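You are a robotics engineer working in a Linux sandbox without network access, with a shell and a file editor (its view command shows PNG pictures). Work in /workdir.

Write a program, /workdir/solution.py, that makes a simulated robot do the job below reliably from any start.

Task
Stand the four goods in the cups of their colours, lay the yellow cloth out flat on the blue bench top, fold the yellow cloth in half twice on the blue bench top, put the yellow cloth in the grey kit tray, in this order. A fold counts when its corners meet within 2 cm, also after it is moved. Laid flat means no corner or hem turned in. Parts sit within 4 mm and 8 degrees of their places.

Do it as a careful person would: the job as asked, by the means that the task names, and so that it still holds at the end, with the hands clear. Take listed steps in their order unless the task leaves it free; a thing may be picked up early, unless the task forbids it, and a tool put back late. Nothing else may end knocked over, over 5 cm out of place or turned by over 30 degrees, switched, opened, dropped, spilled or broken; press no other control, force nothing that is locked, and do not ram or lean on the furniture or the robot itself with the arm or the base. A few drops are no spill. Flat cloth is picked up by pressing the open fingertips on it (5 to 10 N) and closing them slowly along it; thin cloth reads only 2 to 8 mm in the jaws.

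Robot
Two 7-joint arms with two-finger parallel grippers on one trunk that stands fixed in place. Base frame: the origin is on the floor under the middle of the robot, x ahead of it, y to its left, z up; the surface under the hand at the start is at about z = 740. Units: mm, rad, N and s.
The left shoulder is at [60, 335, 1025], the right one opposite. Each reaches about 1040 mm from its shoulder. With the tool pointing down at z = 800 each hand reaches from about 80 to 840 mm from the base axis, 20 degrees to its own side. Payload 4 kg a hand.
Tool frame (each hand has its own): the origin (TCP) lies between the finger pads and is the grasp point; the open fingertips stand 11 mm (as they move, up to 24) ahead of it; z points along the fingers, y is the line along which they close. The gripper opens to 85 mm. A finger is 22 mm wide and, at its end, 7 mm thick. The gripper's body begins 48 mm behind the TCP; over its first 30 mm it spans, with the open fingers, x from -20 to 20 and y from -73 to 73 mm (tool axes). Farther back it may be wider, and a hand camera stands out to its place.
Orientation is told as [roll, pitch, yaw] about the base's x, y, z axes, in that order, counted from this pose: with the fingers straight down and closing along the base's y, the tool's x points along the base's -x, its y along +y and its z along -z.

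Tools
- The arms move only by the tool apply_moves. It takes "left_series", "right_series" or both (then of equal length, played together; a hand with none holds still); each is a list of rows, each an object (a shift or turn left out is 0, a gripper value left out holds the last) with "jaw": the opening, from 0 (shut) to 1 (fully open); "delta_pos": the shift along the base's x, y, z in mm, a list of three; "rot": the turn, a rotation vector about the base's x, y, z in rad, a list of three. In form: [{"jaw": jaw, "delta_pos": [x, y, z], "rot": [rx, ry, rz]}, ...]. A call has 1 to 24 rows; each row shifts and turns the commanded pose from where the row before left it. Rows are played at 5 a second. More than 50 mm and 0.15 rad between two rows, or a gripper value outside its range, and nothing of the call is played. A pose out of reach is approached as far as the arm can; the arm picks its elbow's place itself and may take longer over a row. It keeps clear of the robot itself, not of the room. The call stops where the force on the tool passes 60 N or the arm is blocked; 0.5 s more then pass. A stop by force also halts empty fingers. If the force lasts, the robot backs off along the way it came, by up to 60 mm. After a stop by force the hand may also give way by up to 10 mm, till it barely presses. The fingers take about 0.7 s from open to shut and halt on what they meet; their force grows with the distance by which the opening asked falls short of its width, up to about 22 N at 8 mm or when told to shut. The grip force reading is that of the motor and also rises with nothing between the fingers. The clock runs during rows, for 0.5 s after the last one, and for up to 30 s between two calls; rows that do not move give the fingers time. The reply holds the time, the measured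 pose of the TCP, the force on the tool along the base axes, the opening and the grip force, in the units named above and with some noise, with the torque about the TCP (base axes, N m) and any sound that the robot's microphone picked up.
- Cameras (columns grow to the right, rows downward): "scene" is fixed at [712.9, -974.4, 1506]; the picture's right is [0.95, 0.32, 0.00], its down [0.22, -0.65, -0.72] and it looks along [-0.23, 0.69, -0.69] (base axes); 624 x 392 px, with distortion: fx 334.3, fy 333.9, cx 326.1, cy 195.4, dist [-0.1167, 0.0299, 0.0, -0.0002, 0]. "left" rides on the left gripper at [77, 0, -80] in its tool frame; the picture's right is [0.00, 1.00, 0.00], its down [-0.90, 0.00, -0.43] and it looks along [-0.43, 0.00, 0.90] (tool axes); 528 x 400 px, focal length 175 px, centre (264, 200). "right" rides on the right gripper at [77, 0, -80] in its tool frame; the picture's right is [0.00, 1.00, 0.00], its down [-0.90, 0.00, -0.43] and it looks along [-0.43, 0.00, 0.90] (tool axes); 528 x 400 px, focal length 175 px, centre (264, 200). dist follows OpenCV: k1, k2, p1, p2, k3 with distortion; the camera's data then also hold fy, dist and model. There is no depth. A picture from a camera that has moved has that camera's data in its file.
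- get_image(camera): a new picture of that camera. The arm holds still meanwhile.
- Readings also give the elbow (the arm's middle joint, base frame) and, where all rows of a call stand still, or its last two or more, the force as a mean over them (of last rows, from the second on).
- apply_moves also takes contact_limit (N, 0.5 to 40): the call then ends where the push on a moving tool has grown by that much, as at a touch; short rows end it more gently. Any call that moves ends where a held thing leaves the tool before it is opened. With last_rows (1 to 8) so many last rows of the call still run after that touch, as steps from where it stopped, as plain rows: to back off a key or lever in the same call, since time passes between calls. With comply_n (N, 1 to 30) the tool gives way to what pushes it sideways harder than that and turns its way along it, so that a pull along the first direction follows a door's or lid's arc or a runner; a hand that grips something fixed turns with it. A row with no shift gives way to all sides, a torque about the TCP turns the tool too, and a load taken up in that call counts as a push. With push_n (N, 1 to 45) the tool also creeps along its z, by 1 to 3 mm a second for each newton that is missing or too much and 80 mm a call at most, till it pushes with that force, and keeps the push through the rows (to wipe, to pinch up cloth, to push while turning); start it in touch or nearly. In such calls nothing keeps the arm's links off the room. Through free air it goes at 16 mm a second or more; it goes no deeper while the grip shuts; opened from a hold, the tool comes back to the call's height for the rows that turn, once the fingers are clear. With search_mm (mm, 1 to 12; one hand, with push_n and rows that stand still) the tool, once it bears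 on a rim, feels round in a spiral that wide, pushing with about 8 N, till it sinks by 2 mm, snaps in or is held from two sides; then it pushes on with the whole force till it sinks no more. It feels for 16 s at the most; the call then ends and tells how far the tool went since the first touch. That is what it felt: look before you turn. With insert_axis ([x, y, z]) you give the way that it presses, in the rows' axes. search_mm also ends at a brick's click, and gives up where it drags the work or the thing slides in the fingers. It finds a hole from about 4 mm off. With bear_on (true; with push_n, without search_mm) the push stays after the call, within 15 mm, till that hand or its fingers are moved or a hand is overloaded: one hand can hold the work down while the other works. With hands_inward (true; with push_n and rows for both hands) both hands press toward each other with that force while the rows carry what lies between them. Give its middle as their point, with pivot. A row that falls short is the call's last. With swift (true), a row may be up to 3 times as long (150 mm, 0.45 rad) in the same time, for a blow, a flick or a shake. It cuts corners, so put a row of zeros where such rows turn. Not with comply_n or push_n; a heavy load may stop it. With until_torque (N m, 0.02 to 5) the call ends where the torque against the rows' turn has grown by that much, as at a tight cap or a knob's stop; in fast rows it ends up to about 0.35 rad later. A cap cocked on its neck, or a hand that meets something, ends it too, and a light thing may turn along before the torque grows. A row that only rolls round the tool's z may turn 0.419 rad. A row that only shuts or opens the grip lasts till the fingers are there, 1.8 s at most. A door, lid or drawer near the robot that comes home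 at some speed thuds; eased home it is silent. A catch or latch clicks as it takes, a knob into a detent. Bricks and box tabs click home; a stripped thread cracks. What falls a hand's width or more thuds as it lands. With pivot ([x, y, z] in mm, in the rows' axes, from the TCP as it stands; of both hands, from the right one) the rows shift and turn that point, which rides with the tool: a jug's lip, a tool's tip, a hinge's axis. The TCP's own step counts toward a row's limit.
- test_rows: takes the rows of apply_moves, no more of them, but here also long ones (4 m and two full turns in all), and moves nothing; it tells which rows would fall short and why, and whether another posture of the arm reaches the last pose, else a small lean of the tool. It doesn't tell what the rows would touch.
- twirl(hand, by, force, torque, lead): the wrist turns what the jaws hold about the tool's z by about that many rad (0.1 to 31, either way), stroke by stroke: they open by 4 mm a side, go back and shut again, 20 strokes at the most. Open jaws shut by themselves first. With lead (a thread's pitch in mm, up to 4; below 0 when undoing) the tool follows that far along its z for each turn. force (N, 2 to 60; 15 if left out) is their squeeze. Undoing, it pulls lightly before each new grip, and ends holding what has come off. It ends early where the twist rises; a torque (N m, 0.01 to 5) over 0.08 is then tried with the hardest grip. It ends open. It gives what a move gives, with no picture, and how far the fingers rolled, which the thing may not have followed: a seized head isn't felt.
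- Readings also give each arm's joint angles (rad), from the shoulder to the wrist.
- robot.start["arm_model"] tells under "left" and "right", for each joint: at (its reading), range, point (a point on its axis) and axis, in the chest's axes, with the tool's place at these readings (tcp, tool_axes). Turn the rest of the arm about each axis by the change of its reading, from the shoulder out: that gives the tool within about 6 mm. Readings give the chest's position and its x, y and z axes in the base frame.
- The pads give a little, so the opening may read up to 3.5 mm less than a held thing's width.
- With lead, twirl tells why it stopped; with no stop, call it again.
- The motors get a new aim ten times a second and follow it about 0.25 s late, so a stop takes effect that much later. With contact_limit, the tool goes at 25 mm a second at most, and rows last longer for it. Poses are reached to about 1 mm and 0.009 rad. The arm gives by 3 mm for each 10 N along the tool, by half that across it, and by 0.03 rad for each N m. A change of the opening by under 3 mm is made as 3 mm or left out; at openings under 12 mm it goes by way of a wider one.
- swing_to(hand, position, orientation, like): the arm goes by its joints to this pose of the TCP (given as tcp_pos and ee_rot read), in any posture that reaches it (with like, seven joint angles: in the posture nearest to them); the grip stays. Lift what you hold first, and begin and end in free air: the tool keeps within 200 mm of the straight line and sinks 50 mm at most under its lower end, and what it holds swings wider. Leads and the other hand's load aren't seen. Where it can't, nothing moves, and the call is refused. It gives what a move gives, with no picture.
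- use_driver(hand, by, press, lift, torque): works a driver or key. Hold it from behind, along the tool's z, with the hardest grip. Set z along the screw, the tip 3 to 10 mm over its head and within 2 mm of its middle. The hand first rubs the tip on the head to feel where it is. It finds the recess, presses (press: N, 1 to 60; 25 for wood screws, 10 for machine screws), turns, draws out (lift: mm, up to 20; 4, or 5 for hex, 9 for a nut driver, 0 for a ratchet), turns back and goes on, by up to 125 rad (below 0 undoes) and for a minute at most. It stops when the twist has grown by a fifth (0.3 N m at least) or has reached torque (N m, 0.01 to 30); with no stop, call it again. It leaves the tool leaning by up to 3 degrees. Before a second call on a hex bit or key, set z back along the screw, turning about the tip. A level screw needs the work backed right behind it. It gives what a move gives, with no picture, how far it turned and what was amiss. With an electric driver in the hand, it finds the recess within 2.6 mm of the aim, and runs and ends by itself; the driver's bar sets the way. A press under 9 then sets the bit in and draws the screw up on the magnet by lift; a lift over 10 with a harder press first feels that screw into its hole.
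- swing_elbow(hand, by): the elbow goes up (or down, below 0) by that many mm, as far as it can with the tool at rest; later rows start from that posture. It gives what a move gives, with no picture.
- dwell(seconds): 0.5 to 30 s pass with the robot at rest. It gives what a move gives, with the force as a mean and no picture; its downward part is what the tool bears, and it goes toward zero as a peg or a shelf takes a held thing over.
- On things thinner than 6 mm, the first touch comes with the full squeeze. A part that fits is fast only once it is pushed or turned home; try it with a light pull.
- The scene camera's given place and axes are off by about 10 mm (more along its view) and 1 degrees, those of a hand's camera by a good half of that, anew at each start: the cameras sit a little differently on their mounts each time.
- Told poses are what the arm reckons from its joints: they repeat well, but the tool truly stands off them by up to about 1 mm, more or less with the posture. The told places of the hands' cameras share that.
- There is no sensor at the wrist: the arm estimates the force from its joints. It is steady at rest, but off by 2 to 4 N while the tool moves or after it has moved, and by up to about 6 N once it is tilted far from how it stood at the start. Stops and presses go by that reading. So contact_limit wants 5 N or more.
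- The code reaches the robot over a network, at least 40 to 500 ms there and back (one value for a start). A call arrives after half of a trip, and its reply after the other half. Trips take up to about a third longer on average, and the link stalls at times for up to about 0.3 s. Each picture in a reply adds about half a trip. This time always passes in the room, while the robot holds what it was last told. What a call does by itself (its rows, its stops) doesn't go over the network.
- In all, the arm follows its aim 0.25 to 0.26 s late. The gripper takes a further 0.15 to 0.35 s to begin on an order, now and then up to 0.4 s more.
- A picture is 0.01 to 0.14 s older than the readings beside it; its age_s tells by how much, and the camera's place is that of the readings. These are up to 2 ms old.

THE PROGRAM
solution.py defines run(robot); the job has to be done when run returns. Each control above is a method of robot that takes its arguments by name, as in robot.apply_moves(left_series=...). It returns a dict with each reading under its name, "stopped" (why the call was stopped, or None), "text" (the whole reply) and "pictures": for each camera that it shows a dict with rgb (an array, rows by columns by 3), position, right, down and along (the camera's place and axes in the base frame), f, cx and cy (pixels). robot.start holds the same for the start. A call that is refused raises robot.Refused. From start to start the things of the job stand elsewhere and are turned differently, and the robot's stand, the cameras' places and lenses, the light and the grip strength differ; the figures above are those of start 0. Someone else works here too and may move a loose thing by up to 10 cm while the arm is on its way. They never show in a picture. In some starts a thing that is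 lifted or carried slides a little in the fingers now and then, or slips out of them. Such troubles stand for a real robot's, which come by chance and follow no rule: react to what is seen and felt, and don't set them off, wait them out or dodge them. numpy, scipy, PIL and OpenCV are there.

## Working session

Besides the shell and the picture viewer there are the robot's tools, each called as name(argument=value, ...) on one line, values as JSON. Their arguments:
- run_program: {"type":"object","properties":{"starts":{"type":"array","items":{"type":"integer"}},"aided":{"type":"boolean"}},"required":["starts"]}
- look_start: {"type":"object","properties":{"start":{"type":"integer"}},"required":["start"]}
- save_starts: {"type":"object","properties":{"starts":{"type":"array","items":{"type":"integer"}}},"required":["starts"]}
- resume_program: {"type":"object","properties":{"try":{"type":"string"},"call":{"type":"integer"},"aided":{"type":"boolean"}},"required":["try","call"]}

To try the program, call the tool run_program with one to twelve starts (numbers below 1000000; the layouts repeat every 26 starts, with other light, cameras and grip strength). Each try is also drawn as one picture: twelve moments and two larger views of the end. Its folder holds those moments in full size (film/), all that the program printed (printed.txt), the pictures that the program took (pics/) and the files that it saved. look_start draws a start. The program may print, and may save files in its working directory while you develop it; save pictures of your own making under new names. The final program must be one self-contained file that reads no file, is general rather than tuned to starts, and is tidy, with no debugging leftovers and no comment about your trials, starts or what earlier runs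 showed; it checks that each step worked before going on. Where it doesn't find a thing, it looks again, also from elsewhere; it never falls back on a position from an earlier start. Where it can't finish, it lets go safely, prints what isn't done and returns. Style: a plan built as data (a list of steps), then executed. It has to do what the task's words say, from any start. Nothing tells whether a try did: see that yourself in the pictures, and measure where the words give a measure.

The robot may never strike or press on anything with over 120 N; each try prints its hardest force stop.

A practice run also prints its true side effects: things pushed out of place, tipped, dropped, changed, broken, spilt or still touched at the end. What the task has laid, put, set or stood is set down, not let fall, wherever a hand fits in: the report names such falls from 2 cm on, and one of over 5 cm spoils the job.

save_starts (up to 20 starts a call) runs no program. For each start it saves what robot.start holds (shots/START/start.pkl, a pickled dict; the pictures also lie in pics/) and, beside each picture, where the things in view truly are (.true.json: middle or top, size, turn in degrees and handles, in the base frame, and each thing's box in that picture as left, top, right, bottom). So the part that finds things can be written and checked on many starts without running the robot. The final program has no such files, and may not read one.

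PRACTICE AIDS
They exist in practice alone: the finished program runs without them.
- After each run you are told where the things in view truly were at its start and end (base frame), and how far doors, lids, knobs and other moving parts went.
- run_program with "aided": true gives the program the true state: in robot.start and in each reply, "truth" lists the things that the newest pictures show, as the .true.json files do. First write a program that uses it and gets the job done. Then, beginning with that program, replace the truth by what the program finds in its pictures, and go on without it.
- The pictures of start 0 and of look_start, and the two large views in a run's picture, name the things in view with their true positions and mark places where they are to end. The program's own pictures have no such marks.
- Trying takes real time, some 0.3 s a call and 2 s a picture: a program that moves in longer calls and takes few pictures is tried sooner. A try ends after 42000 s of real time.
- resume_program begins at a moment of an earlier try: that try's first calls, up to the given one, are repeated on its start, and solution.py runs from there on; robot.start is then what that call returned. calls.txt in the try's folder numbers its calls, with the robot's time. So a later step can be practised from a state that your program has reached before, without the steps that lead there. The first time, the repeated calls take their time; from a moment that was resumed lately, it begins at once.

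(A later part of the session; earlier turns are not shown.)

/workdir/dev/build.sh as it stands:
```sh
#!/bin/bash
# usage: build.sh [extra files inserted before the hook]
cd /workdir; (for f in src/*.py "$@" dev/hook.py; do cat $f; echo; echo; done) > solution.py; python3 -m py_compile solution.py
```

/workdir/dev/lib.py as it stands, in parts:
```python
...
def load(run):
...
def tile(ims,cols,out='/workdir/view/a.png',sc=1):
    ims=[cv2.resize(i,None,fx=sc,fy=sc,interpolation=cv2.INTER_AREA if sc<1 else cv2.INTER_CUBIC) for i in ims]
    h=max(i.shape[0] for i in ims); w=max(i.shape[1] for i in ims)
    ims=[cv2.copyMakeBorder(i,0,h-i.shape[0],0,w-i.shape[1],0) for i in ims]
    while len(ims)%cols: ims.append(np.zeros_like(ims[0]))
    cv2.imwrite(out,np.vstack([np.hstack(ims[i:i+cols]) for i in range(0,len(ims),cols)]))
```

```bash
cd /workdir && cat src/50_job.py src/60_goods.py src/90_plan.py dev/lib.py
```

```text
# ---------------------------------------------------------------- what the robot knows, and looking around

def hand_boxes(opening):
    """The hand as boxes in tool axes: their middles and half sizes."""
    tip, half = fingertip(opening), opening / 2
    spans = [((-20, 20), (-max(half + 31, 58), max(half + 31, 58)), (-78, -48)),    # body
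             ((-42, 42), (-62, 62), (-105, -78)),
             ((-62, 46), (-46, 46), (-330, -105)),                                # wrist
             ((35, 108), (-16, 16), (-112, -62)),                                 # camera
             ((35, 95), (-48, 48), (-180, -120))]
    for s in (-1, 1):
        spans += [((-11, 11), sorted((s * half, s * (half + 9))), (tip - 22, tip)),
                  ((-13, 13), sorted((s * half, s * (half + 17))), (tip - 42, tip - 22)),
                  ((-20, 20), sorted((s * half, s * (half + 31))), (-48, tip - 42))]
    spans = np.array(spans, float)
    return spans.mean(2), (spans[..., 1] - spans[..., 0]) / 2


def hand_corners(pose):
    middles, halves = hand_boxes(pose.jaw)
    signs = np.array(list(itertools.product((-1, 1), repeat=3)))
    return pose.pos + (middles[:, None] + halves[:, None] * signs).reshape(-1, 3) @ pose.rot.T


def hand_gap(pose, points, boxes=slice(None)):
    """The least distance from the hand to any of the points."""
    if not len(points):
        return 99.0
    middles, halves = hand_boxes(pose.jaw)
    over = np.abs(((points - pose.pos) @ pose.rot)[:, None] - middles[boxes]) - halves[boxes]
    return float((np.linalg.norm(np.maximum(over, 0), axis=2) + np.minimum(over.max(2), 0)).min())


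class Job:
    """The robot together with all that it has found out."""

    def __init__(self, robot):
        self.robot, self.arms = robot, Arms(robot)
        self.cameras, self.views = {}, []
        for hand in HANDS:
            picture = robot.start["pictures"][hand]
            self.cameras[hand] = Camera(picture, self.arms.pos(hand))
            self.cameras[hand].balance(picture)
            self.views.append(View(hand, self.cameras[hand], picture, self.arms.pos(hand)))
        self.bench = self.tray = None
        self.goods, self.seated = {}, set()
        self.heap = np.zeros((0, 3))

    def look(self, hand):
        picture = self.robot.get_image(camera=hand)["pictures"][hand]
        self.views = self.views[-15:] + [View(hand, self.cameras[hand], picture, self.arms.pos(hand))]
        return self.views[-1]

    def pose(self, hand):
        return Pose(self.arms.pos(hand), self.arms.rot(hand), self.arms.opening(hand))

    def go(self, *legs, **options):
        """Move, and treat any stop as trouble."""
        stopped = self.arms.move(*legs, **options)
        if stopped:
            raise Trouble(stopped)

    def wall_gap(self, pose):
        """The least distance from the hand to the walls behind and left of the bench."""
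        return float(self.bench.margins(hand_corners(pose))[:, [1, 3]].min())

    def obstacles(self, without=None):
        """Points on the tray and on the goods."""
        ahead, left = (np.linspace(-half, half, int(half / 4)) for half in TRAY_HALF)
        rim = [self.tray.point(u, v) for u in ahead for v in left[[0, -1]]]
        rim += [self.tray.point(u, v) for u in (ahead[0], CUP_ROW - 35, ahead[-1]) for v in left]
        cups = [self.tray.cup(colour) + (radius + 2) * circle(16) for colour, (_, radius) in CUPS.items()]
        goods = [placing.cloud() for colour, placing in self.goods.items() if colour != without]
        return np.concatenate([at(rim, TRAY_RIM_Z), at(np.concatenate(cups), CUP_RIM_Z)] + goods)

    def resting(self, hand):
        """A pose high up at the hand's own side, out of the other hand's way."""
        y = min(self.bench.left - 190, 340.0) if hand == "left" else -400.0
        return Pose(np.array([400.0, y, 1080.0]), tool(SIDE[hand] * 1.2), JAW_MAX)


NOD = 0.25  # a pitch that turns the camera's view further down
TRAVEL_Z = BENCH_Z + 135  # fingertips at this height pass over every good


def viewpoint(hand, xy, z, yaw, pitch=0.0):
    """A pose from which the hand's camera has xy well in view, drawn in until the arm reaches it."""
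    rot = tool(yaw, pitch)
    pos = at(xy, z) + at(along(yaw), 0.0) * (77 - (z + 80 - BENCH_Z) * np.tan(0.36 - pitch))
    for _ in range(60):
        if ease(hand, pos, rot) > 0:
            break
        outward = unit(at(pos - SHOULDER[hand], 0.0))
        pos = pos + 10 * outward * (1 if norm((pos - SHOULDER[hand])[:2]) < 450 else -1)
    return Pose(pos, rot, JAW_MAX)


def facing(hand, xy, twist):
    """The yaw that points away from the hand's shoulder toward xy, twisted the way that its wrist turns."""
    return heading(xy - SHOULDER[hand][:2]) + SIDE[hand] * twist


def bench_tour(job, height=1020.0):
    """Pictures from above that together cover the bench."""
    bench = job.bench
    for hand, y in (("right", bench.right + 250), ("right", bench.right + 500), ("left", bench.left - 280)):
        for x in (bench.near + 180, bench.far - 150):
            xy = np.array([x, y])
            other = HANDS[hand == "left"]
            job.go({hand: Pose(at(job.arms.pos(hand), max(job.arms.pos(hand)[2], TRAVEL_Z + 40)))},
                   {hand: viewpoint(hand, xy, height, facing(hand, xy, 0.5)), other: job.resting(other)}, {})
            yield job.look(hand)


def find_tray(job):
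    """Search for the cups: in the latest picture first, then all over the bench."""
    for view in itertools.chain(job.views[-1:], bench_tour(job)):
        found = spot_cups(view)
        if found:
            job.tray = refit_tray(view, found[0]) or found[0]
            return
    raise Trouble("the tray's cups were not found")


def trace_heap(views, bench):
    """Points that are yellow in every picture that shows them."""
    grid = np.stack(np.meshgrid(np.arange(bench.near, bench.far, 12.0), np.arange(bench.right, bench.left, 12.0),
                                BENCH_Z + np.array([8.0, 30, 50, 70])), -1).reshape(-1, 3)
    yellow, bare = np.zeros(len(grid)), np.zeros(len(grid))
    for view in views:
        pixels = view.project(grid)
        yellow += view.inside(pixels) * sample(view.mask("yellow"), pixels)
        bare += view.inside(pixels) * sample(view.mask("blue"), pixels)
    return grid[(yellow > 1.5) & (bare < 0.5)]


def get_bearings(job):
    """Look at the cups and the bench's edges from several poses, and calibrate both cameras on them."""
    job.bench = rough_bench(job.views)
    find_tray(job)
    for _ in range(3):
        cups = job.tray.point(CUP_ROW, 0)
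        end = np.array([(job.bench.near + job.bench.far) / 2 - 60, job.bench.left - 230])
        views = []
        for z, twist, pitch in ((1000, 0.25, 0.0), (880, 0.25, NOD), (880, 1.6, 0.1), (880, 3.1, 0.1)):
            left = Pose(at([np.clip(end[0], 420, 600), min(end[1], 330)], z + 15), tool(twist + 0.4 * (twist < 3), 0.0), JAW_MAX)
            job.go({"right": viewpoint("right", cups, z, facing("right", cups, twist), pitch), "left": left}, {})
            views += [job.look(hand) for hand in HANDS]
        job.bench, job.tray, agreement = calibrate(views, job.cameras)
        if agreement > 0.85:
            job.heap = trace_heap(views, job.bench)
            return
    raise Trouble("the cameras could not be calibrated")
# ---------------------------------------------------------------- standing the goods in their cups

CARRIER = "right"
# A way to move a good: the hand's pose where it takes it and where it lets go, and whether that is the cup.
Transfer = namedtuple("Transfer", "placing pick put into_cup merit")


def shows_seated(view, good, job):
    """Whether the picture shows the good upright in its cup; None if it shows too little of it."""
    mask = body_mask(view, good, job.bench, job.tray) > 0
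    if mask.sum() < 40:
        return None
    expected = view.fill(standing(good, job.tray.cup(good.colour), TRAY_FLOOR_Z).surface(good.body), 3)
    return bool(expected[mask].mean() > 0.93)


def find_goods(job, colours, views):
    """Note where the pictures show these goods, touring the bench for any that they miss."""
    def read(pictures):
        for colour in colours:
            sightings = [s for s in (spot_good(v, GOODS[colour], job.bench, job.tray) for v in pictures) if s]
            if sightings:
                job.goods[colour] = max(sightings, key=lambda sighting: sighting[1])[0]
        return [colour for colour in colours if colour not in job.goods]

    for colour in colours:
        job.goods.pop(colour, None)
    colours = read(views)
    tours = itertools.chain(bench_tour(job), bench_tour(job, 900.0))
    while colours:
        view = next(tours, None)
        if view is None:
            return
        colours = read([view])


def wide(good):
    return 2 * girth(good) + 24


def ajar(good):
    return 2 * girth(good) + 9


def grip_height(good, pitch):
    """The lowest grip that keeps the fingertips above the cup's rim and the palm clear of the good's top."""
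    for height in np.arange(good.grip[0], good.grip[1] + 1, 2.0):
        pose = Pose(UP * height, tool(0.0, pitch), 2 * girth(good))
        if hand_corners(pose)[:, 2].min() > 24 and hand_gap(pose, standing(good, [0, 0], 0.0).cloud(), slice(5)) > 4:
            return height
    return None


def pose_merit(job, pose, points, heap=()):
    """How safe and easy a pose is, along with the straight way up from it; 0 is the least to accept."""
    points = points[np.linalg.norm(points[:, :2] - pose.pos[:2], axis=1) < 230]
    high = pose._replace(pos=pose.pos + 90 * UP)
    merit = min(14.0, ease(CARRIER, pose.pos, pose.rot), ease(CARRIER, high.pos, high.rot))
    if merit >= 0:
        merit = min(merit, job.wall_gap(pose) - 15, hand_gap(pose, heap) + 4)
    for rise in (0, 25, 55):
        if merit >= 0:
            merit = min(merit, hand_gap(pose._replace(pos=pose.pos + rise * UP), points) - 2.5)
    return merit


def best_upright_pose(job, placing, pitch, height, opening, points, heap=()):
    """The best yaw for a hand on an upright good, as (merit, pose)."""
    tcp = placing.point(height)
    poses = [Pose(tcp, tool(facing(CARRIER, tcp[:2], twist), pitch), opening) for twist in np.arange(0.25, 5.2, 0.2)]
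    merits = [pose_merit(job, pose, points, heap) for pose in poses]
    best = max(range(len(poses)), key=lambda k: merits[k] - 0.05 * abs(k - 6) - 50 * (merits[k] < 0))
    return merits[best], poses[best]


def free_spot(job, good, near):
    """A bare place on the bench, within easy reach, to stand a good on for a new grip."""
    bench = job.bench
    grid = np.stack(np.meshgrid(np.arange(max(bench.near + 60, 380), min(bench.far - 130, 640), 20.0),
                                np.arange(bench.right + 70, 60, 20.0)), -1).reshape(-1, 2)
    taken = np.concatenate([job.obstacles(good.colour), job.heap])[::3, :2]
    room = np.minimum(np.linalg.norm(grid[:, None] - taken, axis=2).min(1), job.tray.distance(grid))
    return grid[np.argmax(np.minimum(room, 90) - 0.08 * np.linalg.norm(grid - near, axis=1))]


def plan_transfer(job, placing):
    """The best way to take the good to its cup, else to a spot where it can be gripped better."""
    good = placing.good
    points = job.obstacles(good.colour)
    spot = standing(good, free_spot(job, good, placing.foot[:2]))
    options = []
    if not placing.upright:
        yaw = heading(placing.axis)
        for pitch, way in itertools.product((0.8, 0.55, 1.0), (1, -1)):
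            rot = tool(yaw + (np.pi if way < 0 else 0.0), way * pitch)
            pick = Pose(placing.point(min(good.body[-1][0] - 8, 44.0)), rot, 2 * girth(good))
            floor = placing.foot[2] - girth(good)
            pick = Pose(pick.pos + rot[:, 2] * (hand_corners(pick)[:, 2].min() - floor - 3) / -rot[2, 2], rot, wide(good))
            height = (pick.pos - placing.foot) @ placing.axis
            upended = -way * (np.pi / 2 - pitch)
            merit, put = best_upright_pose(job, spot, upended, height, wide(good), points, job.heap)
            put = put._replace(pos=put.pos + spot.foot - placing.carried(pick, put).foot)
            merit = min(merit, pose_merit(job, pick, points, job.heap))
            options.append(Transfer(placing, pick, put, False, merit - 30 - 100 * (merit < 0) - 5 * abs(pitch - 0.8)))
        return max(options, key=lambda option: option.merit)
    cup = standing(good, job.tray.cup(good.colour), TRAY_FLOOR_Z)
    for pitch in (0.0, 0.3, -0.3, 0.5, -0.5, 0.7, -0.7, 0.9, -0.9):
        height = grip_height(good, pitch)
        if height is None:
            continue
        pick_merit, pick = best_upright_pose(job, placing, pitch, height, wide(good), points, job.heap)
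        cost = 5 * abs(pitch) + 0.6 * (height - good.grip[0])
        for target, opening, into_cup in ((cup, ajar(good), True), (spot, wide(good), False)):
            merit, put = best_upright_pose(job, target, pitch, height, opening, points, () if into_cup else job.heap)
            merit = min(0.4 * pick_merit, merit)
            options.append(Transfer(placing, pick, put, into_cup, merit - cost - 30 * (not into_cup) - 100 * (merit < 0)))
            if merit >= 0 or pick_merit < 0:
                break
    return max(options, key=lambda option: option.merit)


def above(pose, z=TRAVEL_Z):
    """The pose raised until the lowest part of the hand is at z."""
    return pose._replace(pos=pose.pos + UP * (z - hand_corners(pose)[:, 2].min()))


def rise(job, hand):
    """A leg straight up to where the hand passes over all goods, if it is not there yet."""
    here = job.pose(hand)
    return {hand: Pose(at(here.pos, max(here.pos[2], above(here).pos[2])))}


def travel(job, hand, goal):
    """Legs that take the empty hand over everything to a pose above the goods."""
    start = job.pose(hand)._replace(pos=rise(job, hand)[hand].pos)
    path = job.arms.trace([{hand: Pose(start.pos)}, {hand: goal}])[hand]
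    lowest = min(hand_corners(p._replace(jaw=goal.jaw))[:, 2].min() for p in path if norm((p.pos - start.pos)[:2]) > 1 or p is path[-1])
    extra = UP * max(0.0, TRAVEL_Z - 5 - lowest)
    return [{hand: Pose(start.pos + extra)}, {hand: goal._replace(pos=goal.pos + extra)}, {hand: goal}]


def take(job, transfer):
    """Close in on the good, checking its place on the way, and grip it. Returns where it sits in the
    fingers, or None if it was not there."""
    placing, pick = transfer.placing, transfer.pick
    good = placing.good
    job.go(*travel(job, CARRIER, above(pick)))
    for slack in (8.0, 6.0):
        view = job.look(CARRIER)
        seen = spot_good(view, good, job.bench, job.tray)
        if seen and (norm(seen[0].foot - placing.foot) > slack or seen[0].axis @ placing.axis < 0.99):
            job.goods[good.colour] = seen[0]
            return None
        if not seen and (slack == 8.0 or not view.fill(placing.surface(good.body))[view.mask(good.colour) > 0].any()):
            job.go(rise(job, CARRIER))
            find_goods(job, [good.colour], [])
            return None
        if seen:
            pick = pick._replace(pos=pick.pos + seen[0].point(45.0) - placing.point(45.0))
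            placing = seen[0]
        if norm(pick.pos - job.arms.pos(CARRIER)) > 1.2:
            job.go({CARRIER: Pose(at(pick.pos, job.arms.pos(CARRIER)[2]))}, {CARRIER: pick, "step": 25}, {})
    job.go({CARRIER: Pose(jaw=2 * girth(good) + 6)}, {CARRIER: Pose(jaw=0.0), "rows": 3})
    if job.arms.opening(CARRIER) < girth(good):
        job.go({CARRIER: Pose(jaw=wide(good)), "rows": 3}, rise(job, CARRIER))
        find_goods(job, [good.colour], [job.look(CARRIER)])
        return None
    here = job.pose(CARRIER)
    closing = here.rot[:, 1]
    axis = unit(placing.axis - closing * (closing @ placing.axis))
    return Placing(good, placing.foot - closing * (closing @ (placing.foot - here.pos)), axis)


def seen_in_hand(job, view, held):
    """The held good as the picture shows it: it may have slid along the fingers or swung between them."""
    here = job.pose(CARRIER)

    def build(params):
        swing = turn(here.rot[:, 1] * params[2])
        shift = params[0] * np.cross(here.rot[:, 1], held.axis) + params[1] * held.axis
        return Placing(held.good, here.pos + swing @ (held.foot - here.pos + shift), swing @ held.axis)

    mask = view.mask(held.good.colour) & view.fill(held.surface(held.good.body), 25)
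    return fit_outline(view, mask, build, np.zeros(3), np.array([1.0, 4.0, 0.05]))


def carry_legs(job, held, put):
    """Legs that lift the held good just enough to pass over what lies on its way to above the put pose."""
    here = job.pose(CARRIER)
    points = np.concatenate([job.obstacles(held.good.colour), job.heap])
    for foot_z in BENCH_Z + np.array([46.0, 70, 100, 135]):
        start = here.pos + UP * max(foot_z - held.cloud()[:, 2].min(), 0.0)
        goal = put.pos + UP * (foot_z - held.carried(here, put).foot[2])
        start[2] = max(start[2], goal[2])
        legs = [{CARRIER: Pose(start), "step": 30}, {CARRIER: Pose(goal, put.rot), "step": 36}]
        gap = 99.0
        for pose in job.arms.trace(legs)[CARRIER]:
            if norm((pose.pos - here.pos)[:2]) > 8 and norm((pose.pos - goal)[:2]) > 8:
                near = points[np.linalg.norm(points[:, :2] - pose.pos[:2], axis=1) < 170]
                load = held.carried(here, pose).cloud()[::2]
                gap = min(gap, hand_gap(pose._replace(jaw=here.jaw), near),
                          np.linalg.norm(near[::2, None] - load, axis=2).min(initial=99.0) - 3)
        if gap > 11:
            break
    return legs


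def lower_to_rest(job, held, floor):
    """Lower the held good until it bears on something. Returns how far its foot then is above the floor."""
    start = job.pose(CARRIER)
    for _ in range(3):
        here = job.pose(CARRIER)
        gap = held.carried(start, here).foot[2] - floor
        touched = job.arms.move({CARRIER: Pose(here.pos - UP * (gap + 5)), "step": 5}, contact_limit=6.0)
        before, gap = gap, held.carried(start, job.pose(CARRIER)).foot[2] - floor
        if gap < 9 or not touched or before - gap < 1.5:
            break
    return gap


def put_down(job, transfer, held):
    """Carry the held good to where the transfer ends and stand it there."""
    good, arms = held.good, job.arms
    grip = job.pose(CARRIER)
    reference, _ = seen_in_hand(job, job.look(CARRIER), held)
    put = transfer.put
    lift, across_bench = carry_legs(job, held, put)
    job.go(lift, across_bench, {})
    for attempt in range(4):
        view, here = job.look(CARRIER), job.pose(CARRIER)
        if here.jaw < girth(good):
            raise Trouble(f"the {good.name} slipped out")
        held, reference, grip = held.carried(grip, here), reference.carried(grip, here), here
        now, support = seen_in_hand(job, view, reference)
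        debug("in hand", good.colour, now.foot - reference.foot, now.axis - reference.axis, support, here.jaw)
        target = transfer.placing.carried(transfer.pick, transfer.put).foot
        if transfer.into_cup:
            tray = refit_tray(view, job.tray)
            debug("tray", tray, job.tray)
            if tray is None:
                raise Trouble("the cups are not where they were")
            job.tray = tray
            target = at(tray.cup(good.colour), TRAY_FLOOR_Z)
        hover = target + UP * (27 if transfer.into_cup else 12)
        rot = turn(np.cross(held.axis, UP)) @ here.rot
        shift = hover - held.carried(here, Pose(here.pos, rot)).foot
        job.go({CARRIER: Pose(here.pos + at(shift, 0.0), rot)}, {CARRIER: Pose(here.pos + shift), "step": 25}, {})
        debug("hover", held.carried(grip, job.pose(CARRIER)).foot - hover)
        gap = lower_to_rest(job, held.carried(grip, job.pose(CARRIER)), target[2])
        debug("gap", gap, arms.force(CARRIER))
        if gap > 11 and transfer.into_cup:
            arms.move({CARRIER: Pose(), "rows": 3}, push_n=8.0, search_mm=5.0, insert_axis=[0.0, 0.0, -1.0])
            gap = held.carried(grip, job.pose(CARRIER)).foot[2] - target[2]
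            debug("searched", gap, arms.state["text"][-400:])
        if gap < 11:
            break
        job.go({CARRIER: Pose(at(arms.pos(CARRIER), here.pos[2])), "step": 25}, {})
    job.goods[good.colour] = held.carried(grip, job.pose(CARRIER))
    job.go({CARRIER: Pose(jaw=put.jaw), "rows": 4})
    job.go({**rise(job, CARRIER), "step": 30})


def stand_goods(job):
    """Stand every good in its cup, shortest first where the others leave room for it."""
    find_goods(job, list(GOODS), [view for view in job.views if view.hand == CARRIER][-4:] + job.views[-2:-1])
    job.go({"left": job.resting("left")})
    for _ in range(20):
        waiting = [colour for colour in GOODS if colour in job.goods and colour not in job.seated]
        if not waiting:
            break
        transfers = []
        for colour in waiting:
            transfers.append(plan_transfer(job, job.goods[colour]))
            if transfers[-1].merit > -60:
                break
        transfer = max(transfers, key=lambda option: option.merit)
        good = transfer.placing.good
        debug("plan", good.colour, transfer.placing.foot, transfer.placing.axis, transfer.into_cup, transfer.merit,
              transfer.pick.pos, transfer.pick.rot[:, 2], yaw_of(transfer.pick.rot), yaw_of(transfer.put.rot))
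        try:
            held = take(job, transfer)
            if held is None:
                continue
            debug("held", held.foot, job.arms.opening(CARRIER))
            put_down(job, transfer, held)
        except Trouble as trouble:
            note(f"{good.name}: {trouble}")
            raise
        view = job.look(CARRIER)
        if transfer.into_cup and shows_seated(view, good, job):
            job.seated.add(good.colour)
            job.goods[good.colour] = standing(good, job.tray.cup(good.colour), TRAY_FLOOR_Z)
        else:
            find_goods(job, [good.colour], [view])
    missing = [GOODS[colour].name for colour in GOODS if colour not in job.seated]
    if missing:
        raise Trouble("not in its cup: " + ", ".join(missing))
# ---------------------------------------------------------------- the plan

PLAN = [
    ("find the bench and the tray", get_bearings),
    ("stand the four goods in their cups", stand_goods),
]


def run(robot):
    job = Job(robot)
    for index, (title, step) in enumerate(PLAN):
        try:
            step(job)
        except Trouble as trouble:
            note(f"Stopped: {trouble}.")
            note("Not done: " + "; ".join(title for title, _ in PLAN[index:]))
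            return
        note(f"Done: {title}.")
import glob,pickle,sys,time,os
os.environ.setdefault('OMP_NUM_THREADS','1'); os.environ.setdefault('OPENBLAS_NUM_THREADS','1')
exec(compile('\n\n'.join(open(f).read() for f in sorted(glob.glob('/workdir/src/*.py'))),'sol','exec'))
def debug(*a): print("   ",*a)
np.set_printoptions(precision=2,suppress=True,linewidth=200)
def load(run):
    L=pickle.load(open(f'/workdir/runs/{run}/log.pkl','rb')); st=L[0][1]; cams={}; V=[]
    for h in HANDS:
        cams[h]=Camera(st['pictures'][h],np.array(st[h+'_tcp_pos'])); cams[h].balance(st['pictures'][h])
    for i,e in enumerate(L):
        r=e[1]
        if 'left_tcp_pos' in r: last=r
        for h in HANDS:
            if h in r.get('pictures',{}):
                v=View(h,cams[h],r['pictures'][h],last[h+'_tcp_pos']); v.i=i; v.state=last; v.truth=r.get('truth'); V.append(v)
    return L,cams,V
def thing(T,n,key='centre'):
    for t in T or []:
        if n in t['name'] and key in t: return t
def bgr(v): return np.clip(v.rgb[:,:,::-1]*255,0,255).astype('uint8').copy()
def tile(ims,cols,out='/workdir/view/a.png',sc=1):
    ims=[cv2.resize(i,None,fx=sc,fy=sc,interpolation=cv2.INTER_AREA if sc<1 else cv2.INTER_CUBIC) for i in ims]
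    h=max(i.shape[0] for i in ims); w=max(i.shape[1] for i in ims)
    ims=[cv2.copyMakeBorder(i,0,h-i.shape[0],0,w-i.shape[1],0) for i in ims]
    while len(ims)%cols: ims.append(np.zeros_like(ims[0]))
    cv2.imwrite(out,np.vstack([np.hstack(ims[i:i+cols]) for i in range(0,len(ims),cols)]))
```

```bash
cd /workdir && dev/build.sh && echo ok
```

```text
ok
```

run_program(starts=[0,1,2,3,6,10], aided=true)

```text
start 0: the program ran to its end; ended at 172 s after 113 calls; force stops 0; side effects: none; picture: runs/006_start0/film.png
truly, at the start (base frame, mm): teal spray bottle middle [541.0, -56.0, 794.0], turned -56.0 degrees; orange keyboard brush middle [745.0, -133.0, 779.0], turned 116.0 degrees; red air blower middle [387.0, -106.0, 796.0], turned -158.0 degrees; purple swab tube middle [469.0, -104.0, 786.0], turned 141.0 degrees; yellow cloth middle [554.0, 109.0, 761.0], its own corners [[528.0, 75.0, 741.0], [626.0, 55.0, 741.0], [534.0, 49.0, 741.0], [510.0, 249.0, 741.0]], 24% lying open; blue bench top top [555.0, -55.0, 740.0], turned -90.0 degrees; grey kit tray top [429.0, -345.0, 744.0], turned -90.0 degrees; grey kit tray middle [465.0, -345.0, 755.0], turned -90.0 degrees
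truly, at the end (base frame, mm): teal spray bottle middle [541.0, -56.0, 794.0], turned -56.0 degrees; orange keyboard brush middle [745.0, -133.0, 779.0], turned 116.0 degrees; red air blower middle [387.0, -106.0, 796.0], turned -158.0 degrees; purple swab tube middle [469.0, -104.0, 786.0], turned 141.0 degrees; yellow cloth middle [554.0, 109.0, 761.0], its own corners [[528.0, 75.0, 741.0], [626.0, 55.0, 741.0], [534.0, 49.0, 741.0], [510.0, 249.0, 741.0]], 24% lying open; blue bench top top [555.0, -55.0, 740.0], turned -90.0 degrees; grey kit tray top [429.0, -345.0, 744.0], turned -90.0 degrees; grey kit tray middle [465.0, -345.0, 755.0], turned -90.0 degrees

start 1: the program ran to its end; ended at 218 s after 131 calls; force stops 0; side effects: none; picture: runs/006_start1/film.png
truly, at the start (base frame, mm): teal spray bottle middle [861.0, -117.0, 794.0], turned 150.0 degrees; orange keyboard brush middle [639.0, -76.0, 779.0], turned 112.0 degrees; red air blower middle [539.0, -30.0, 796.0], turned -55.0 degrees; purple swab tube middle [643.0, -129.0, 786.0], turned 140.0 degrees; yellow cloth middle [659.0, 121.0, 765.0], its own corners [[613.0, 96.0, 741.0], [697.0, 53.0, 741.0], [611.0, 76.0, 775.0], [702.0, 255.0, 743.0]], 23% lying open; blue bench top top [705.0, -5.0, 740.0], turned -90.0 degrees; grey kit tray top [579.0, -295.0, 744.0], turned -90.0 degrees; grey kit tray middle [615.0, -295.0, 755.0], turned -90.0 degrees
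truly, at the end (base frame, mm): teal spray bottle middle [861.0, -117.0, 794.0], turned 150.0 degrees; orange keyboard brush middle [721.0, -267.0, 783.0], turned 109.0 degrees; red air blower middle [539.0, -30.0, 796.0], turned -55.0 degrees; purple swab tube middle [721.0, -376.0, 790.0], turned 116.0 degrees; yellow cloth middle [659.0, 121.0, 765.0], its own corners [[613.0, 96.0, 741.0], [697.0, 53.0, 741.0], [611.0, 76.0, 775.0], [702.0, 255.0, 743.0]], 23% lying open; blue bench top top [705.0, -5.0, 740.0], turned -90.0 degrees; grey kit tray top [579.0, -295.0, 744.0], turned -90.0 degrees; grey kit tray middle [615.0, -295.0, 755.0], turned -90.0 degrees

start 2: the program ran to its end; ended at 79 s after 59 calls; force stops 0; side effects: ck brush is still touched; ck swabs is still touched; picture: runs/006_start2/film.png
truly, at the start (base frame, mm): teal spray bottle middle [706.0, -3.0, 794.0], turned -160.0 degrees; orange keyboard brush middle [465.0, -101.0, 779.0], turned 68.0 degrees; red air blower middle [715.0, -242.0, 796.0], turned 25.0 degrees; purple swab tube middle [556.0, -35.0, 786.0], turned 19.0 degrees; yellow cloth middle [611.0, 158.0, 766.0], its own corners [[584.0, 125.0, 741.0], [682.0, 102.0, 741.0], [579.0, 91.0, 774.0], [604.0, 272.0, 742.0]], 19% lying open; blue bench top top [605.0, -5.0, 740.0], turned -90.0 degrees; grey kit tray top [479.0, -295.0, 744.0], turned -90.0 degrees; grey kit tray middle [515.0, -295.0, 755.0], turned -90.0 degrees
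truly, at the end (base frame, mm): teal spray bottle middle [706.0, -3.0, 794.0], turned -160.0 degrees; orange keyboard brush middle [642.0, -395.0, 785.0], turned 23.0 degrees; red air blower middle [715.0, -242.0, 796.0], turned 25.0 degrees; purple swab tube middle [621.0, -377.0, 832.0], turned -16.0 degrees; yellow cloth middle [611.0, 158.0, 766.0], its own corners [[584.0, 125.0, 741.0], [682.0, 102.0, 741.0], [579.0, 91.0, 774.0], [604.0, 272.0, 742.0]], 19% lying open; blue bench top top [605.0, -5.0, 740.0], turned -90.0 degrees; grey kit tray top [501.0, -361.0, 744.0], turned -113.0 degrees; grey kit tray middle [534.0, -376.0, 755.0], turned -113.0 degrees

start 3: the program ran to its end; ended at 280 s after 196 calls; force stops 0; side effects: none; picture: runs/006_start3/film.png
truly, at the start (base frame, mm): teal spray bottle middle [714.0, -79.0, 794.0], turned 163.0 degrees; orange keyboard brush middle [592.0, -41.0, 779.0], turned 65.0 degrees; red air blower middle [823.0, -162.0, 796.0], turned 114.0 degrees; purple swab tube middle [428.0, -155.0, 786.0], turned -10.0 degrees; yellow cloth middle [603.0, 101.0, 760.0], its own corners [[558.0, 76.0, 741.0], [634.0, 20.0, 741.0], [564.0, 50.0, 765.0], [645.0, 255.0, 742.0]], 24% lying open; blue bench top top [655.0, -55.0, 740.0], turned -90.0 degrees; grey kit tray top [529.0, -345.0, 744.0], turned -90.0 degrees; grey kit tray middle [565.0, -345.0, 755.0], turned -90.0 degrees
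truly, at the end (base frame, mm): teal spray bottle middle [714.0, -79.0, 794.0], turned 163.0 degrees; orange keyboard brush middle [672.0, -317.0, 783.0], turned 24.0 degrees; red air blower middle [823.0, -162.0, 796.0], turned 114.0 degrees; purple swab tube middle [672.0, -426.0, 790.0], turned -45.0 degrees; yellow cloth middle [603.0, 101.0, 760.0], its own corners [[558.0, 76.0, 741.0], [634.0, 20.0, 741.0], [564.0, 50.0, 765.0], [645.0, 255.0, 742.0]], 24% lying open; blue bench top top [655.0, -55.0, 740.0], turned -90.0 degrees; grey kit tray top [529.0, -345.0, 744.0], turned -90.0 degrees; grey kit tray middle [565.0, -345.0, 755.0], turned -90.0 degrees

start 6: the program ran to its end; ended at 116 s after 74 calls; force stops 0; side effects: ck brush is still touched; ck swabs is still touched; picture: runs/006_start6/film.png
truly, at the start (base frame, mm): teal spray bottle middle [492.0, -139.0, 794.0], turned -84.0 degrees; orange keyboard brush middle [713.0, -96.0, 779.0], turned 71.0 degrees; red air blower middle [514.0, -10.0, 796.0], turned 30.0 degrees; purple swab tube middle [562.0, -79.0, 786.0], turned -69.0 degrees; yellow cloth middle [478.0, 134.0, 766.0], its own corners [[439.0, 101.0, 741.0], [524.0, 48.0, 743.0], [441.0, 47.0, 766.0], [475.0, 258.0, 741.0]], 19% lying open; blue bench top top [555.0, -5.0, 740.0], turned -90.0 degrees; grey kit tray top [429.0, -295.0, 744.0], turned -90.0 degrees; grey kit tray middle [465.0, -295.0, 755.0], turned -90.0 degrees
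truly, at the end (base frame, mm): orange keyboard brush middle [595.0, -392.0, 785.0], turned 37.0 degrees; red air blower middle [514.0, -10.0, 796.0], turned 30.0 degrees; purple swab tube middle [571.0, -376.0, 831.0], turned -134.0 degrees; yellow cloth middle [478.0, 134.0, 766.0], its own corners [[439.0, 101.0, 741.0], [524.0, 48.0, 743.0], [441.0, 47.0, 766.0], [475.0, 258.0, 741.0]], 19% lying open; blue bench top top [555.0, -5.0, 740.0], turned -90.0 degrees; grey kit tray top [453.0, -359.0, 744.0], turned -112.0 degrees; grey kit tray middle [486.0, -373.0, 755.0], turned -112.0 degrees; red scrap tray middle [535.0, -770.0, 754.0], turned -90.0 degrees

start 10: the program ran to its end; ended at 76 s after 59 calls; force stops 0; side effects: ck tray is still touched; ck brush is still touched; ck swabs is still touched; picture: runs/006_start10/film.png
truly, at the start (base frame, mm): teal spray bottle middle [559.0, -45.0, 794.0], turned -119.0 degrees; orange keyboard brush middle [581.0, -260.0, 779.0], turned -64.0 degrees; red air blower middle [701.0, -128.0, 796.0], turned -79.0 degrees; purple swab tube middle [526.0, -177.0, 786.0], turned 121.0 degrees; yellow cloth middle [436.0, 216.0, 761.0], its own corners [[386.0, 187.0, 741.0], [467.0, 135.0, 741.0], [378.0, 168.0, 741.0], [481.0, 339.0, 741.0]], 22% lying open; blue bench top top [505.0, -5.0, 740.0], turned -90.0 degrees; grey kit tray top [362.0, -72.0, 744.0], turned -174.0 degrees; grey kit tray middle [366.0, -108.0, 755.0], turned -174.0 degrees
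truly, at the end (base frame, mm): teal spray bottle middle [559.0, -45.0, 794.0], turned -119.0 degrees; orange keyboard brush middle [279.0, -233.0, 785.0], turned -69.0 degrees; red air blower middle [701.0, -128.0, 796.0], turned -79.0 degrees; purple swab tube middle [299.0, -221.0, 835.0], turned 117.0 degrees; yellow cloth middle [436.0, 216.0, 761.0], its own corners [[386.0, 187.0, 741.0], [467.0, 135.0, 741.0], [378.0, 168.0, 741.0], [481.0, 339.0, 741.0]], 22% lying open; blue bench top top [505.0, -5.0, 740.0], turned -90.0 degrees; grey kit tray top [278.0, -89.0, 744.0], turned 171.0 degrees; grey kit tray middle [273.0, -124.0, 755.0], turned 171.0 degrees
```

```bash
cd /workdir && head -70 runs/006_start0/dbg.txt | cut -c1-220; echo ......; sed -n 10,80p runs/006_start2/dbg.txt | cut -c1-260
```

```text
1 t2.1 mv6  l[489, 264, 1015] w85.1 F[0, 0, 1] e360 r[515, -336, 999] w85.1 F[0, 1, -1] e-517 
2 get_image {'camera': 'left'}
3 get_image {'camera': 'right'}
4 t4.0 mv4  l[489, 265, 895] w85.1 F[1, 1, -1] e363 r[514, -360, 880] w85.1 F[0, 1, 1] e-551 
5 get_image {'camera': 'left'}
6 get_image {'camera': 'right'}
7 t7.3 mv11  l[489, 265, 895] w85.1 F[-1, 2, 0] e317 r[564, -370, 881] w85.1 F[1, 0, -1] e-512 
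8 get_image {'camera': 'left'}
9 get_image {'camera': 'right'}
10 t10.8 mv12  l[489, 264, 895] w85.1 F[1, 1, 0] e278 r[546, -351, 880] w85.1 F[1, 1, -1] e-412 
11 get_image {'camera': 'left'}
12 get_image {'camera': 'right'}
## Done: find the bench and the tray.
13 t16.8 mv14  l[399, 304, 1080] w85.1 F[0, -1, 1] e335 
    plan orange [ 746.47 -131.23  740.  ] [0. 0. 1.] True 1.43 [ 746.47 -131.23  792.  ] [ 0.06  0.29 -0.96] -1.76 -1.21
14 t20.3 mv12  r[746, -131, 899] w46.2 F[2, 1, 0] e-347 
15 get_image {'camera': 'right'}
16 t21.4 mv1  r[746, -131, 899] w46.2 F[2, 1, 0] e-347 
17 t24.5 mv11  l[401, 303, 1080] w85.1 F[1, 0, 0] e334 r[398, -325, 1020] w85.1 F[0, 0, 0] e-491 
18 get_image {'camera': 'right'}
    plan orange [ 748.37 -131.13  740.  ] [0. 0. 1.] True 1.43 [ 748.37 -131.13  792.  ] [ 0.06  0.29 -0.96] -1.76 -1.21
19 t28.2 mv11  r[749, -130, 899] w46.2 F[2, -1, 1] e-343 
20 get_image {'camera': 'right'}
21 t29.2 mv1  r[749, -131, 900] w46.2 F[2, 0, 1] e-343 
22 t32.3 mv11  l[400, 304, 1080] w85.1 F[0, 0, 0] e335 r[398, -325, 1020] w85.1 F[2, 0, -1] e-485 
23 get_image {'camera': 'right'}
    plan orange [ 747.07 -131.69  740.  ] [0. 0. 1.] True 1.43 [ 747.07 -131.69  792.  ] [ 0.06  0.29 -0.96] -1.76 -1.21
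24 t35.9 mv11  r[747, -132, 900] w46.2 F[2, 1, -1] e-347 
25 get_image {'camera': 'right'}
26 t36.9 mv1  r[747, -132, 900] w46.2 F[2, 1, -1] e-347 
27 t40.0 mv11  l[400, 303, 1080] w85.1 F[0, -2, 0] e334 r[398, -326, 1020] w85.1 F[2, 1, -1] e-478 
28 get_image {'camera': 'right'}
    plan orange [ 748.17 -131.05  740.  ] [0. 0. 1.] True 1.43 [ 748.17 -131.05  792.  ] [ 0.06  0.29 -0.96] -1.76 -1.21
29 t43.6 mv11  r[749, -131, 900] w46.2 F[2, 1, 1] e-343 
30 get_image {'camera': 'right'}
31 t44.8 mv1  r[749, -131, 900] w46.2 F[2, 1, 1] e-343 
32 t47.9 mv11  l[400, 303, 1080] w85.1 F[0, 2, 0] e335 r[397, -325, 1020] w85.1 F[0, 1, 1] e-474 
33 get_image {'camera': 'right'}
    plan orange [ 748.52 -130.92  740.  ] [0. 0. 1.] True 1.43 [ 748.52 -130.92  792.  ] [ 0.06  0.29 -0.96] -1.76 -1.21
34 t51.5 mv11  r[749, -130, 900] w46.2 F[2, 0, -1] e-340 
35 get_image {'camera': 'right'}
36 t52.6 mv1  r[749, -130, 900] w46.2 F[2, 0, -1] e-340 
37 t55.7 mv11  l[400, 303, 1080] w85.1 F[0, 1, 0] e335 r[397, -325, 1019] w85.1 F[1, 1, -1] e-467 
38 get_image {'camera': 'right'}
    plan orange [ 748.26 -130.95  740.  ] [0. 0. 1.] True 1.43 [ 748.26 -130.95  792.  ] [ 0.06  0.29 -0.96] -1.76 -1.21
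39 t59.1 mv11  r[749, -131, 899] w45.9 F[2, 0, 0] e-341 
40 get_image {'camera': 'right'}
41 t60.2 mv1  r[749, -131, 901] w45.9 F[2, 0, 0] e-341 
42 t63.3 mv11  l[400, 303, 1080] w85.1 F[0, 0, 1] e335 r[397, -324, 1019] w85.1 F[1, 1, 0] e-462 
43 get_image {'camera': 'right'}
    plan orange [ 747.87 -131.08  740.  ] [0. 0. 1.] True 1.43 [ 747.87 -131.08  792.  ] [ 0.06  0.29 -0.96] -1.76 -1.21
44 t66.9 mv11  r[749, -131, 899] w45.9 F[1, 0, -1] e-341 
45 get_image {'camera': 'right'}
46 t68.0 mv1  r[749, -131, 899] w45.9 F[1, 0, -1] e-341 
47 t71.1 mv11  l[400, 303, 1080] w85.1 F[-1, 0, 1] e335 r[397, -325, 1020] w85.1 F[0, 1, 0] e-459 
48 get_image {'camera': 'right'}
    plan orange [ 748.67 -130.67  740.  ] [0. 0. 1.] True 1.43 [ 748.67 -130.67  792.  ] [ 0.06  0.29 -0.96] -1.76 -1.21
49 t74.7 mv11  r[750, -131, 898] w45.9 F[2, 0, 0] e-338 
50 get_image {'camera': 'right'}
51 t75.8 mv1  r[750, -131, 900] w45.9 F[2, 0, -1] e-338 
52 t78.9 mv11  l[400, 303, 1080] w85.1 F[0, 2, 1] e335 r[397, -325, 1020] w85.1 F[1, 1, -1] e-452 
53 get_image {'camera': 'right'}
    plan orange [ 747.63 -131.53  740.  ] [0. 0. 1.] True 1.43 [ 747.63 -131.53  792.  ] [ 0.06  0.29 -0.96] -1.76 -1.21
54 t82.4 mv11  r[748, -132, 899] w45.9 F[2, 0, 0] e-341 
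55 get_image {'camera': 'right'}
56 t83.4 mv1  r[748, -132, 900] w45.9 F[2, 0, 0] e-341 
57 t86.5 mv11  l[400, 303, 1080] w85.1 F[0, 1, 1] e335 r[397, -324, 1020] w85.1 F[2, 0, 0] e-448 
58 get_image {'camera': 'right'}
    plan orange [ 747.65 -131.11  740.  ] [0. 0. 1.] True 1.43 [ 747.65 -131.11  792.  ] [ 0.06  0.29 -0.96] -1.76 -1.21
59 t90.0 mv11  r[748, -130, 899] w45.9 F[2, 0, 0] e-336 
......
10 t10.4 mv12  l[548, 314, 894] w85.1 F[0, 1, 1] e268 r[599, -302, 881] w85.1 F[-1, -1, 2] e-330 
11 get_image {'camera': 'left'}
12 get_image {'camera': 'right'}
## Done: find the bench and the tray.
13 t16.1 mv14  l[400, 340, 1081] w85.1 F[0, 0, 0] e334 
    plan orange [462.27 -99.95 740.  ] [0. 0. 1.] True 3.91 [462.27 -99.95 790.  ] [ 0.  0. -1.] -0.92 -1.33
14 t20.6 mv17  r[463, -100, 896] w46.5 F[0, -1, 2] e-310 
15 get_image {'camera': 'right'}
16 t22.7 mv7  r[465, -102, 790] w46.5 F[0, 0, 4] e-284 
17 get_image {'camera': 'right'}
18 t24.1 mv3  r[464, -100, 789] w46.5 F[0, -2, -1] e-286 
19 t26.0 mv4  r[464, -100, 790] w23.9 F[0, -1, 1] e-287 
    held [463.49 -99.79 740.  ] 23.90
20 get_image {'camera': 'right'}
21 t28.9 mv10  r[620, -266, 836] w23.9 F[-1, 0, 1] e-378 
22 get_image {'camera': 'right'}
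    in hand orange [-10.34  41.16  19.14] [ 0.2  -0.79 -0.38] 2 23.90
    tray [ 514.23 -293.71    0.  ] [ 514.01 -294.03    0.  ]
23 t30.5 mv3  r[620, -264, 821] w23.9 F[1, -1, 0] e-381 
    hover [-0.51  0.88  0.2 ]
24 t32.7 mv7 {'contact_limit': 6.0} r[620, -264, 793] w23.9 F[0, 0, 4] e-381 stopped in row 7 (right hand): the force on the tool changed by as much as was asked; the commanded pose now lies on the row's line, as far along as the tool got
    gap -0.50 [-0.5  0.1  4.4]
25 t34.4 mv4  r[620, -264, 793] w31.5 F[0, 0, 4] e-381 
26 t35.9 mv4  r[620, -264, 899] w31.5 F[1, 0, 0] e-381 
27 get_image {'camera': 'right'}
28 t38.4 mv9  l[400, 340, 1080] w85.1 F[0, 0, 1] e334 r[440, -279, 1020] w85.1 F[-1, 0, 0] e-404 
29 get_image {'camera': 'right'}
30 t40.8 mv8  l[400, 340, 1081] w85.1 F[0, 0, 0] e334 r[691, -278, 1020] w85.1 F[0, 1, 0] e-365 
31 get_image {'camera': 'right'}
32 t43.7 mv10  l[400, 340, 1080] w85.1 F[0, 1, 0] e334 r[436, -58, 1021] w85.1 F[1, 0, 0] e-322 
33 get_image {'camera': 'right'}
34 t45.9 mv7  l[400, 340, 1080] w85.1 F[-2, 0, 0] e334 r[649, -63, 1019] w85.1 F[0, -1, 0] e-238 
35 get_image {'camera': 'right'}
36 t48.9 mv11  l[439, 244, 1020] w85.1 F[-2, 0, 0] e321 r[400, -400, 1080] w85.1 F[0, -1, 0] e-371 
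37 get_image {'camera': 'left'}
38 t51.3 mv8  l[689, 242, 1020] w85.1 F[0, 0, 0] e294 r[400, -400, 1080] w85.1 F[0, -1, 1] e-370 
39 get_image {'camera': 'left'}
40 t53.9 mv9  l[399, 340, 1080] w85.1 F[-1, 1, 0] e334 r[482, -297, 900] w85.1 F[-1, 1, 1] e-425 
41 get_image {'camera': 'right'}
42 t56.4 mv8  l[401, 340, 1081] w85.1 F[-1, -1, 0] e334 r[732, -298, 900] w85.1 F[-2, 0, 0] e-378 
43 get_image {'camera': 'right'}
44 t59.1 mv10  l[400, 340, 1079] w85.1 F[0, 0, 0] e335 r[481, -54, 901] w85.1 F[0, 1, 2] e-306 
45 get_image {'camera': 'right'}
46 t61.5 mv7  l[401, 340, 1080] w85.1 F[-1, 0, 0] e334 r[702, -64, 899] w85.1 F[-2, -1, 0] e-224 
47 get_image {'camera': 'right'}
48 t65.1 mv13  l[482, 260, 900] w85.1 F[-2, 0, 0] e315 r[400, -400, 1081] w85.1 F[0, -1, 0] e-370 
49 get_image {'camera': 'left'}
50 t67.5 mv8  l[732, 259, 900] w85.1 F[-2, 0, 1] e302 r[399, -400, 1080] w85.1 F[0, -1, 1] e-370 
51 get_image {'camera': 'left'}
    plan purple [553.69 -32.32 740.  ] [0. 0. 1.] True 5.60 [553.69 -32.32 794.  ] [ 0.  0. -1.] -0.90 -1.52
52 t71.1 mv12  r[554, -32, 895] w51.3 F[-2, -2, 1] e-260 
53 get_image {'camera': 'right'}
54 t73.2 mv7  r[554, -34, 794] w51.3 F[-1, 0, 1] e-255 
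55 get_image {'camera': 'right'}
56 t75.2 mv4  r[554, -34, 794] w29.7 F[-1, 0, 1] e-255 
    held [553.51 -33.64 740.  ] 29.70
57 get_image {'camera': 'right'}
58 t78.7 mv13  r[620, -376, 840] w29.7 F[0, 0, 2] e-446 
59 get_image {'camera': 'right'}
    in hand purple [-0.45  6.69 10.66] [ 0.   -0.09 -0.  ] 0 29.70
    tray None [ 514.23 -293.71    0.  ]
## swab tube: the cups are not where they were
## Stopped: the cups are not where they were.
## Not done: stand the four goods in their cups
wall 90 cpu 5
```

View /workdir/runs/006_start2/film.png

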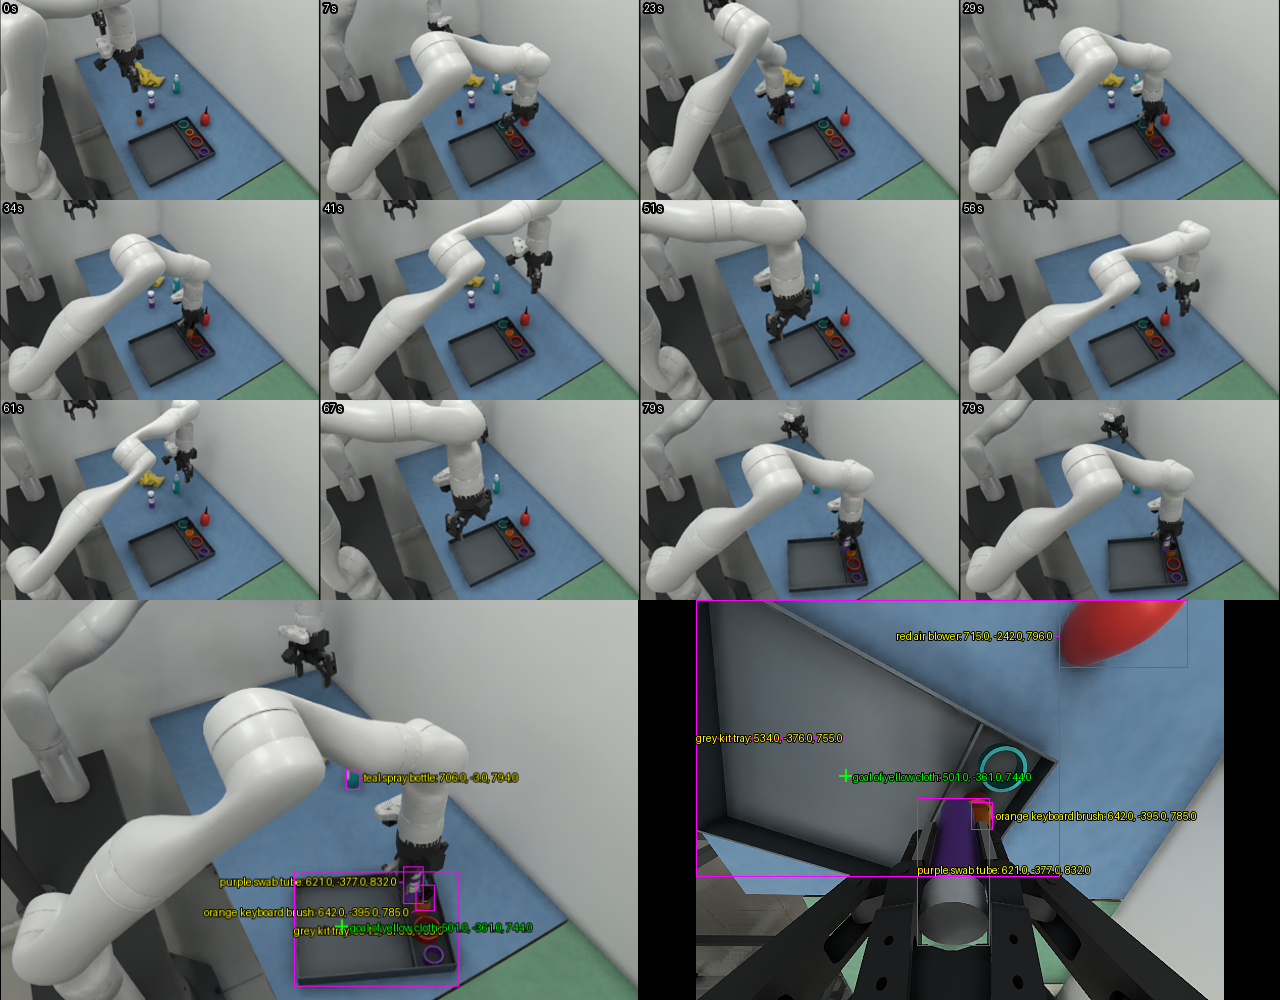

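```bash
cd /workdir && cat > dev/show.py <<'EOF'
# usage: show.py run cols scale i1 i2 ...  (call numbers of get_image)
import sys; sys.path.insert(0,'/workdir/dev'); from lib import *
ims=[]
cols,sc=int(sys.argv[1]),float(sys.argv[2])
for a in sys.argv[3:]:
    if '_' in a: L,cams,V=load(a); run=a; continue
    for v in V:
        if v.i==int(a):
            im=bgr(v); cv2.putText(im,f'{run} #{v.i} {v.hand}',(4,14),0,0.5,(255,255,255),1); ims.append(im)
tile(ims,cols,sc=sc)
EOF
python3 dev/show.py 3 0.9 006_start0 15 006_start2 15 17 20 22 27 55 57 59
```

```text
(no output)
```

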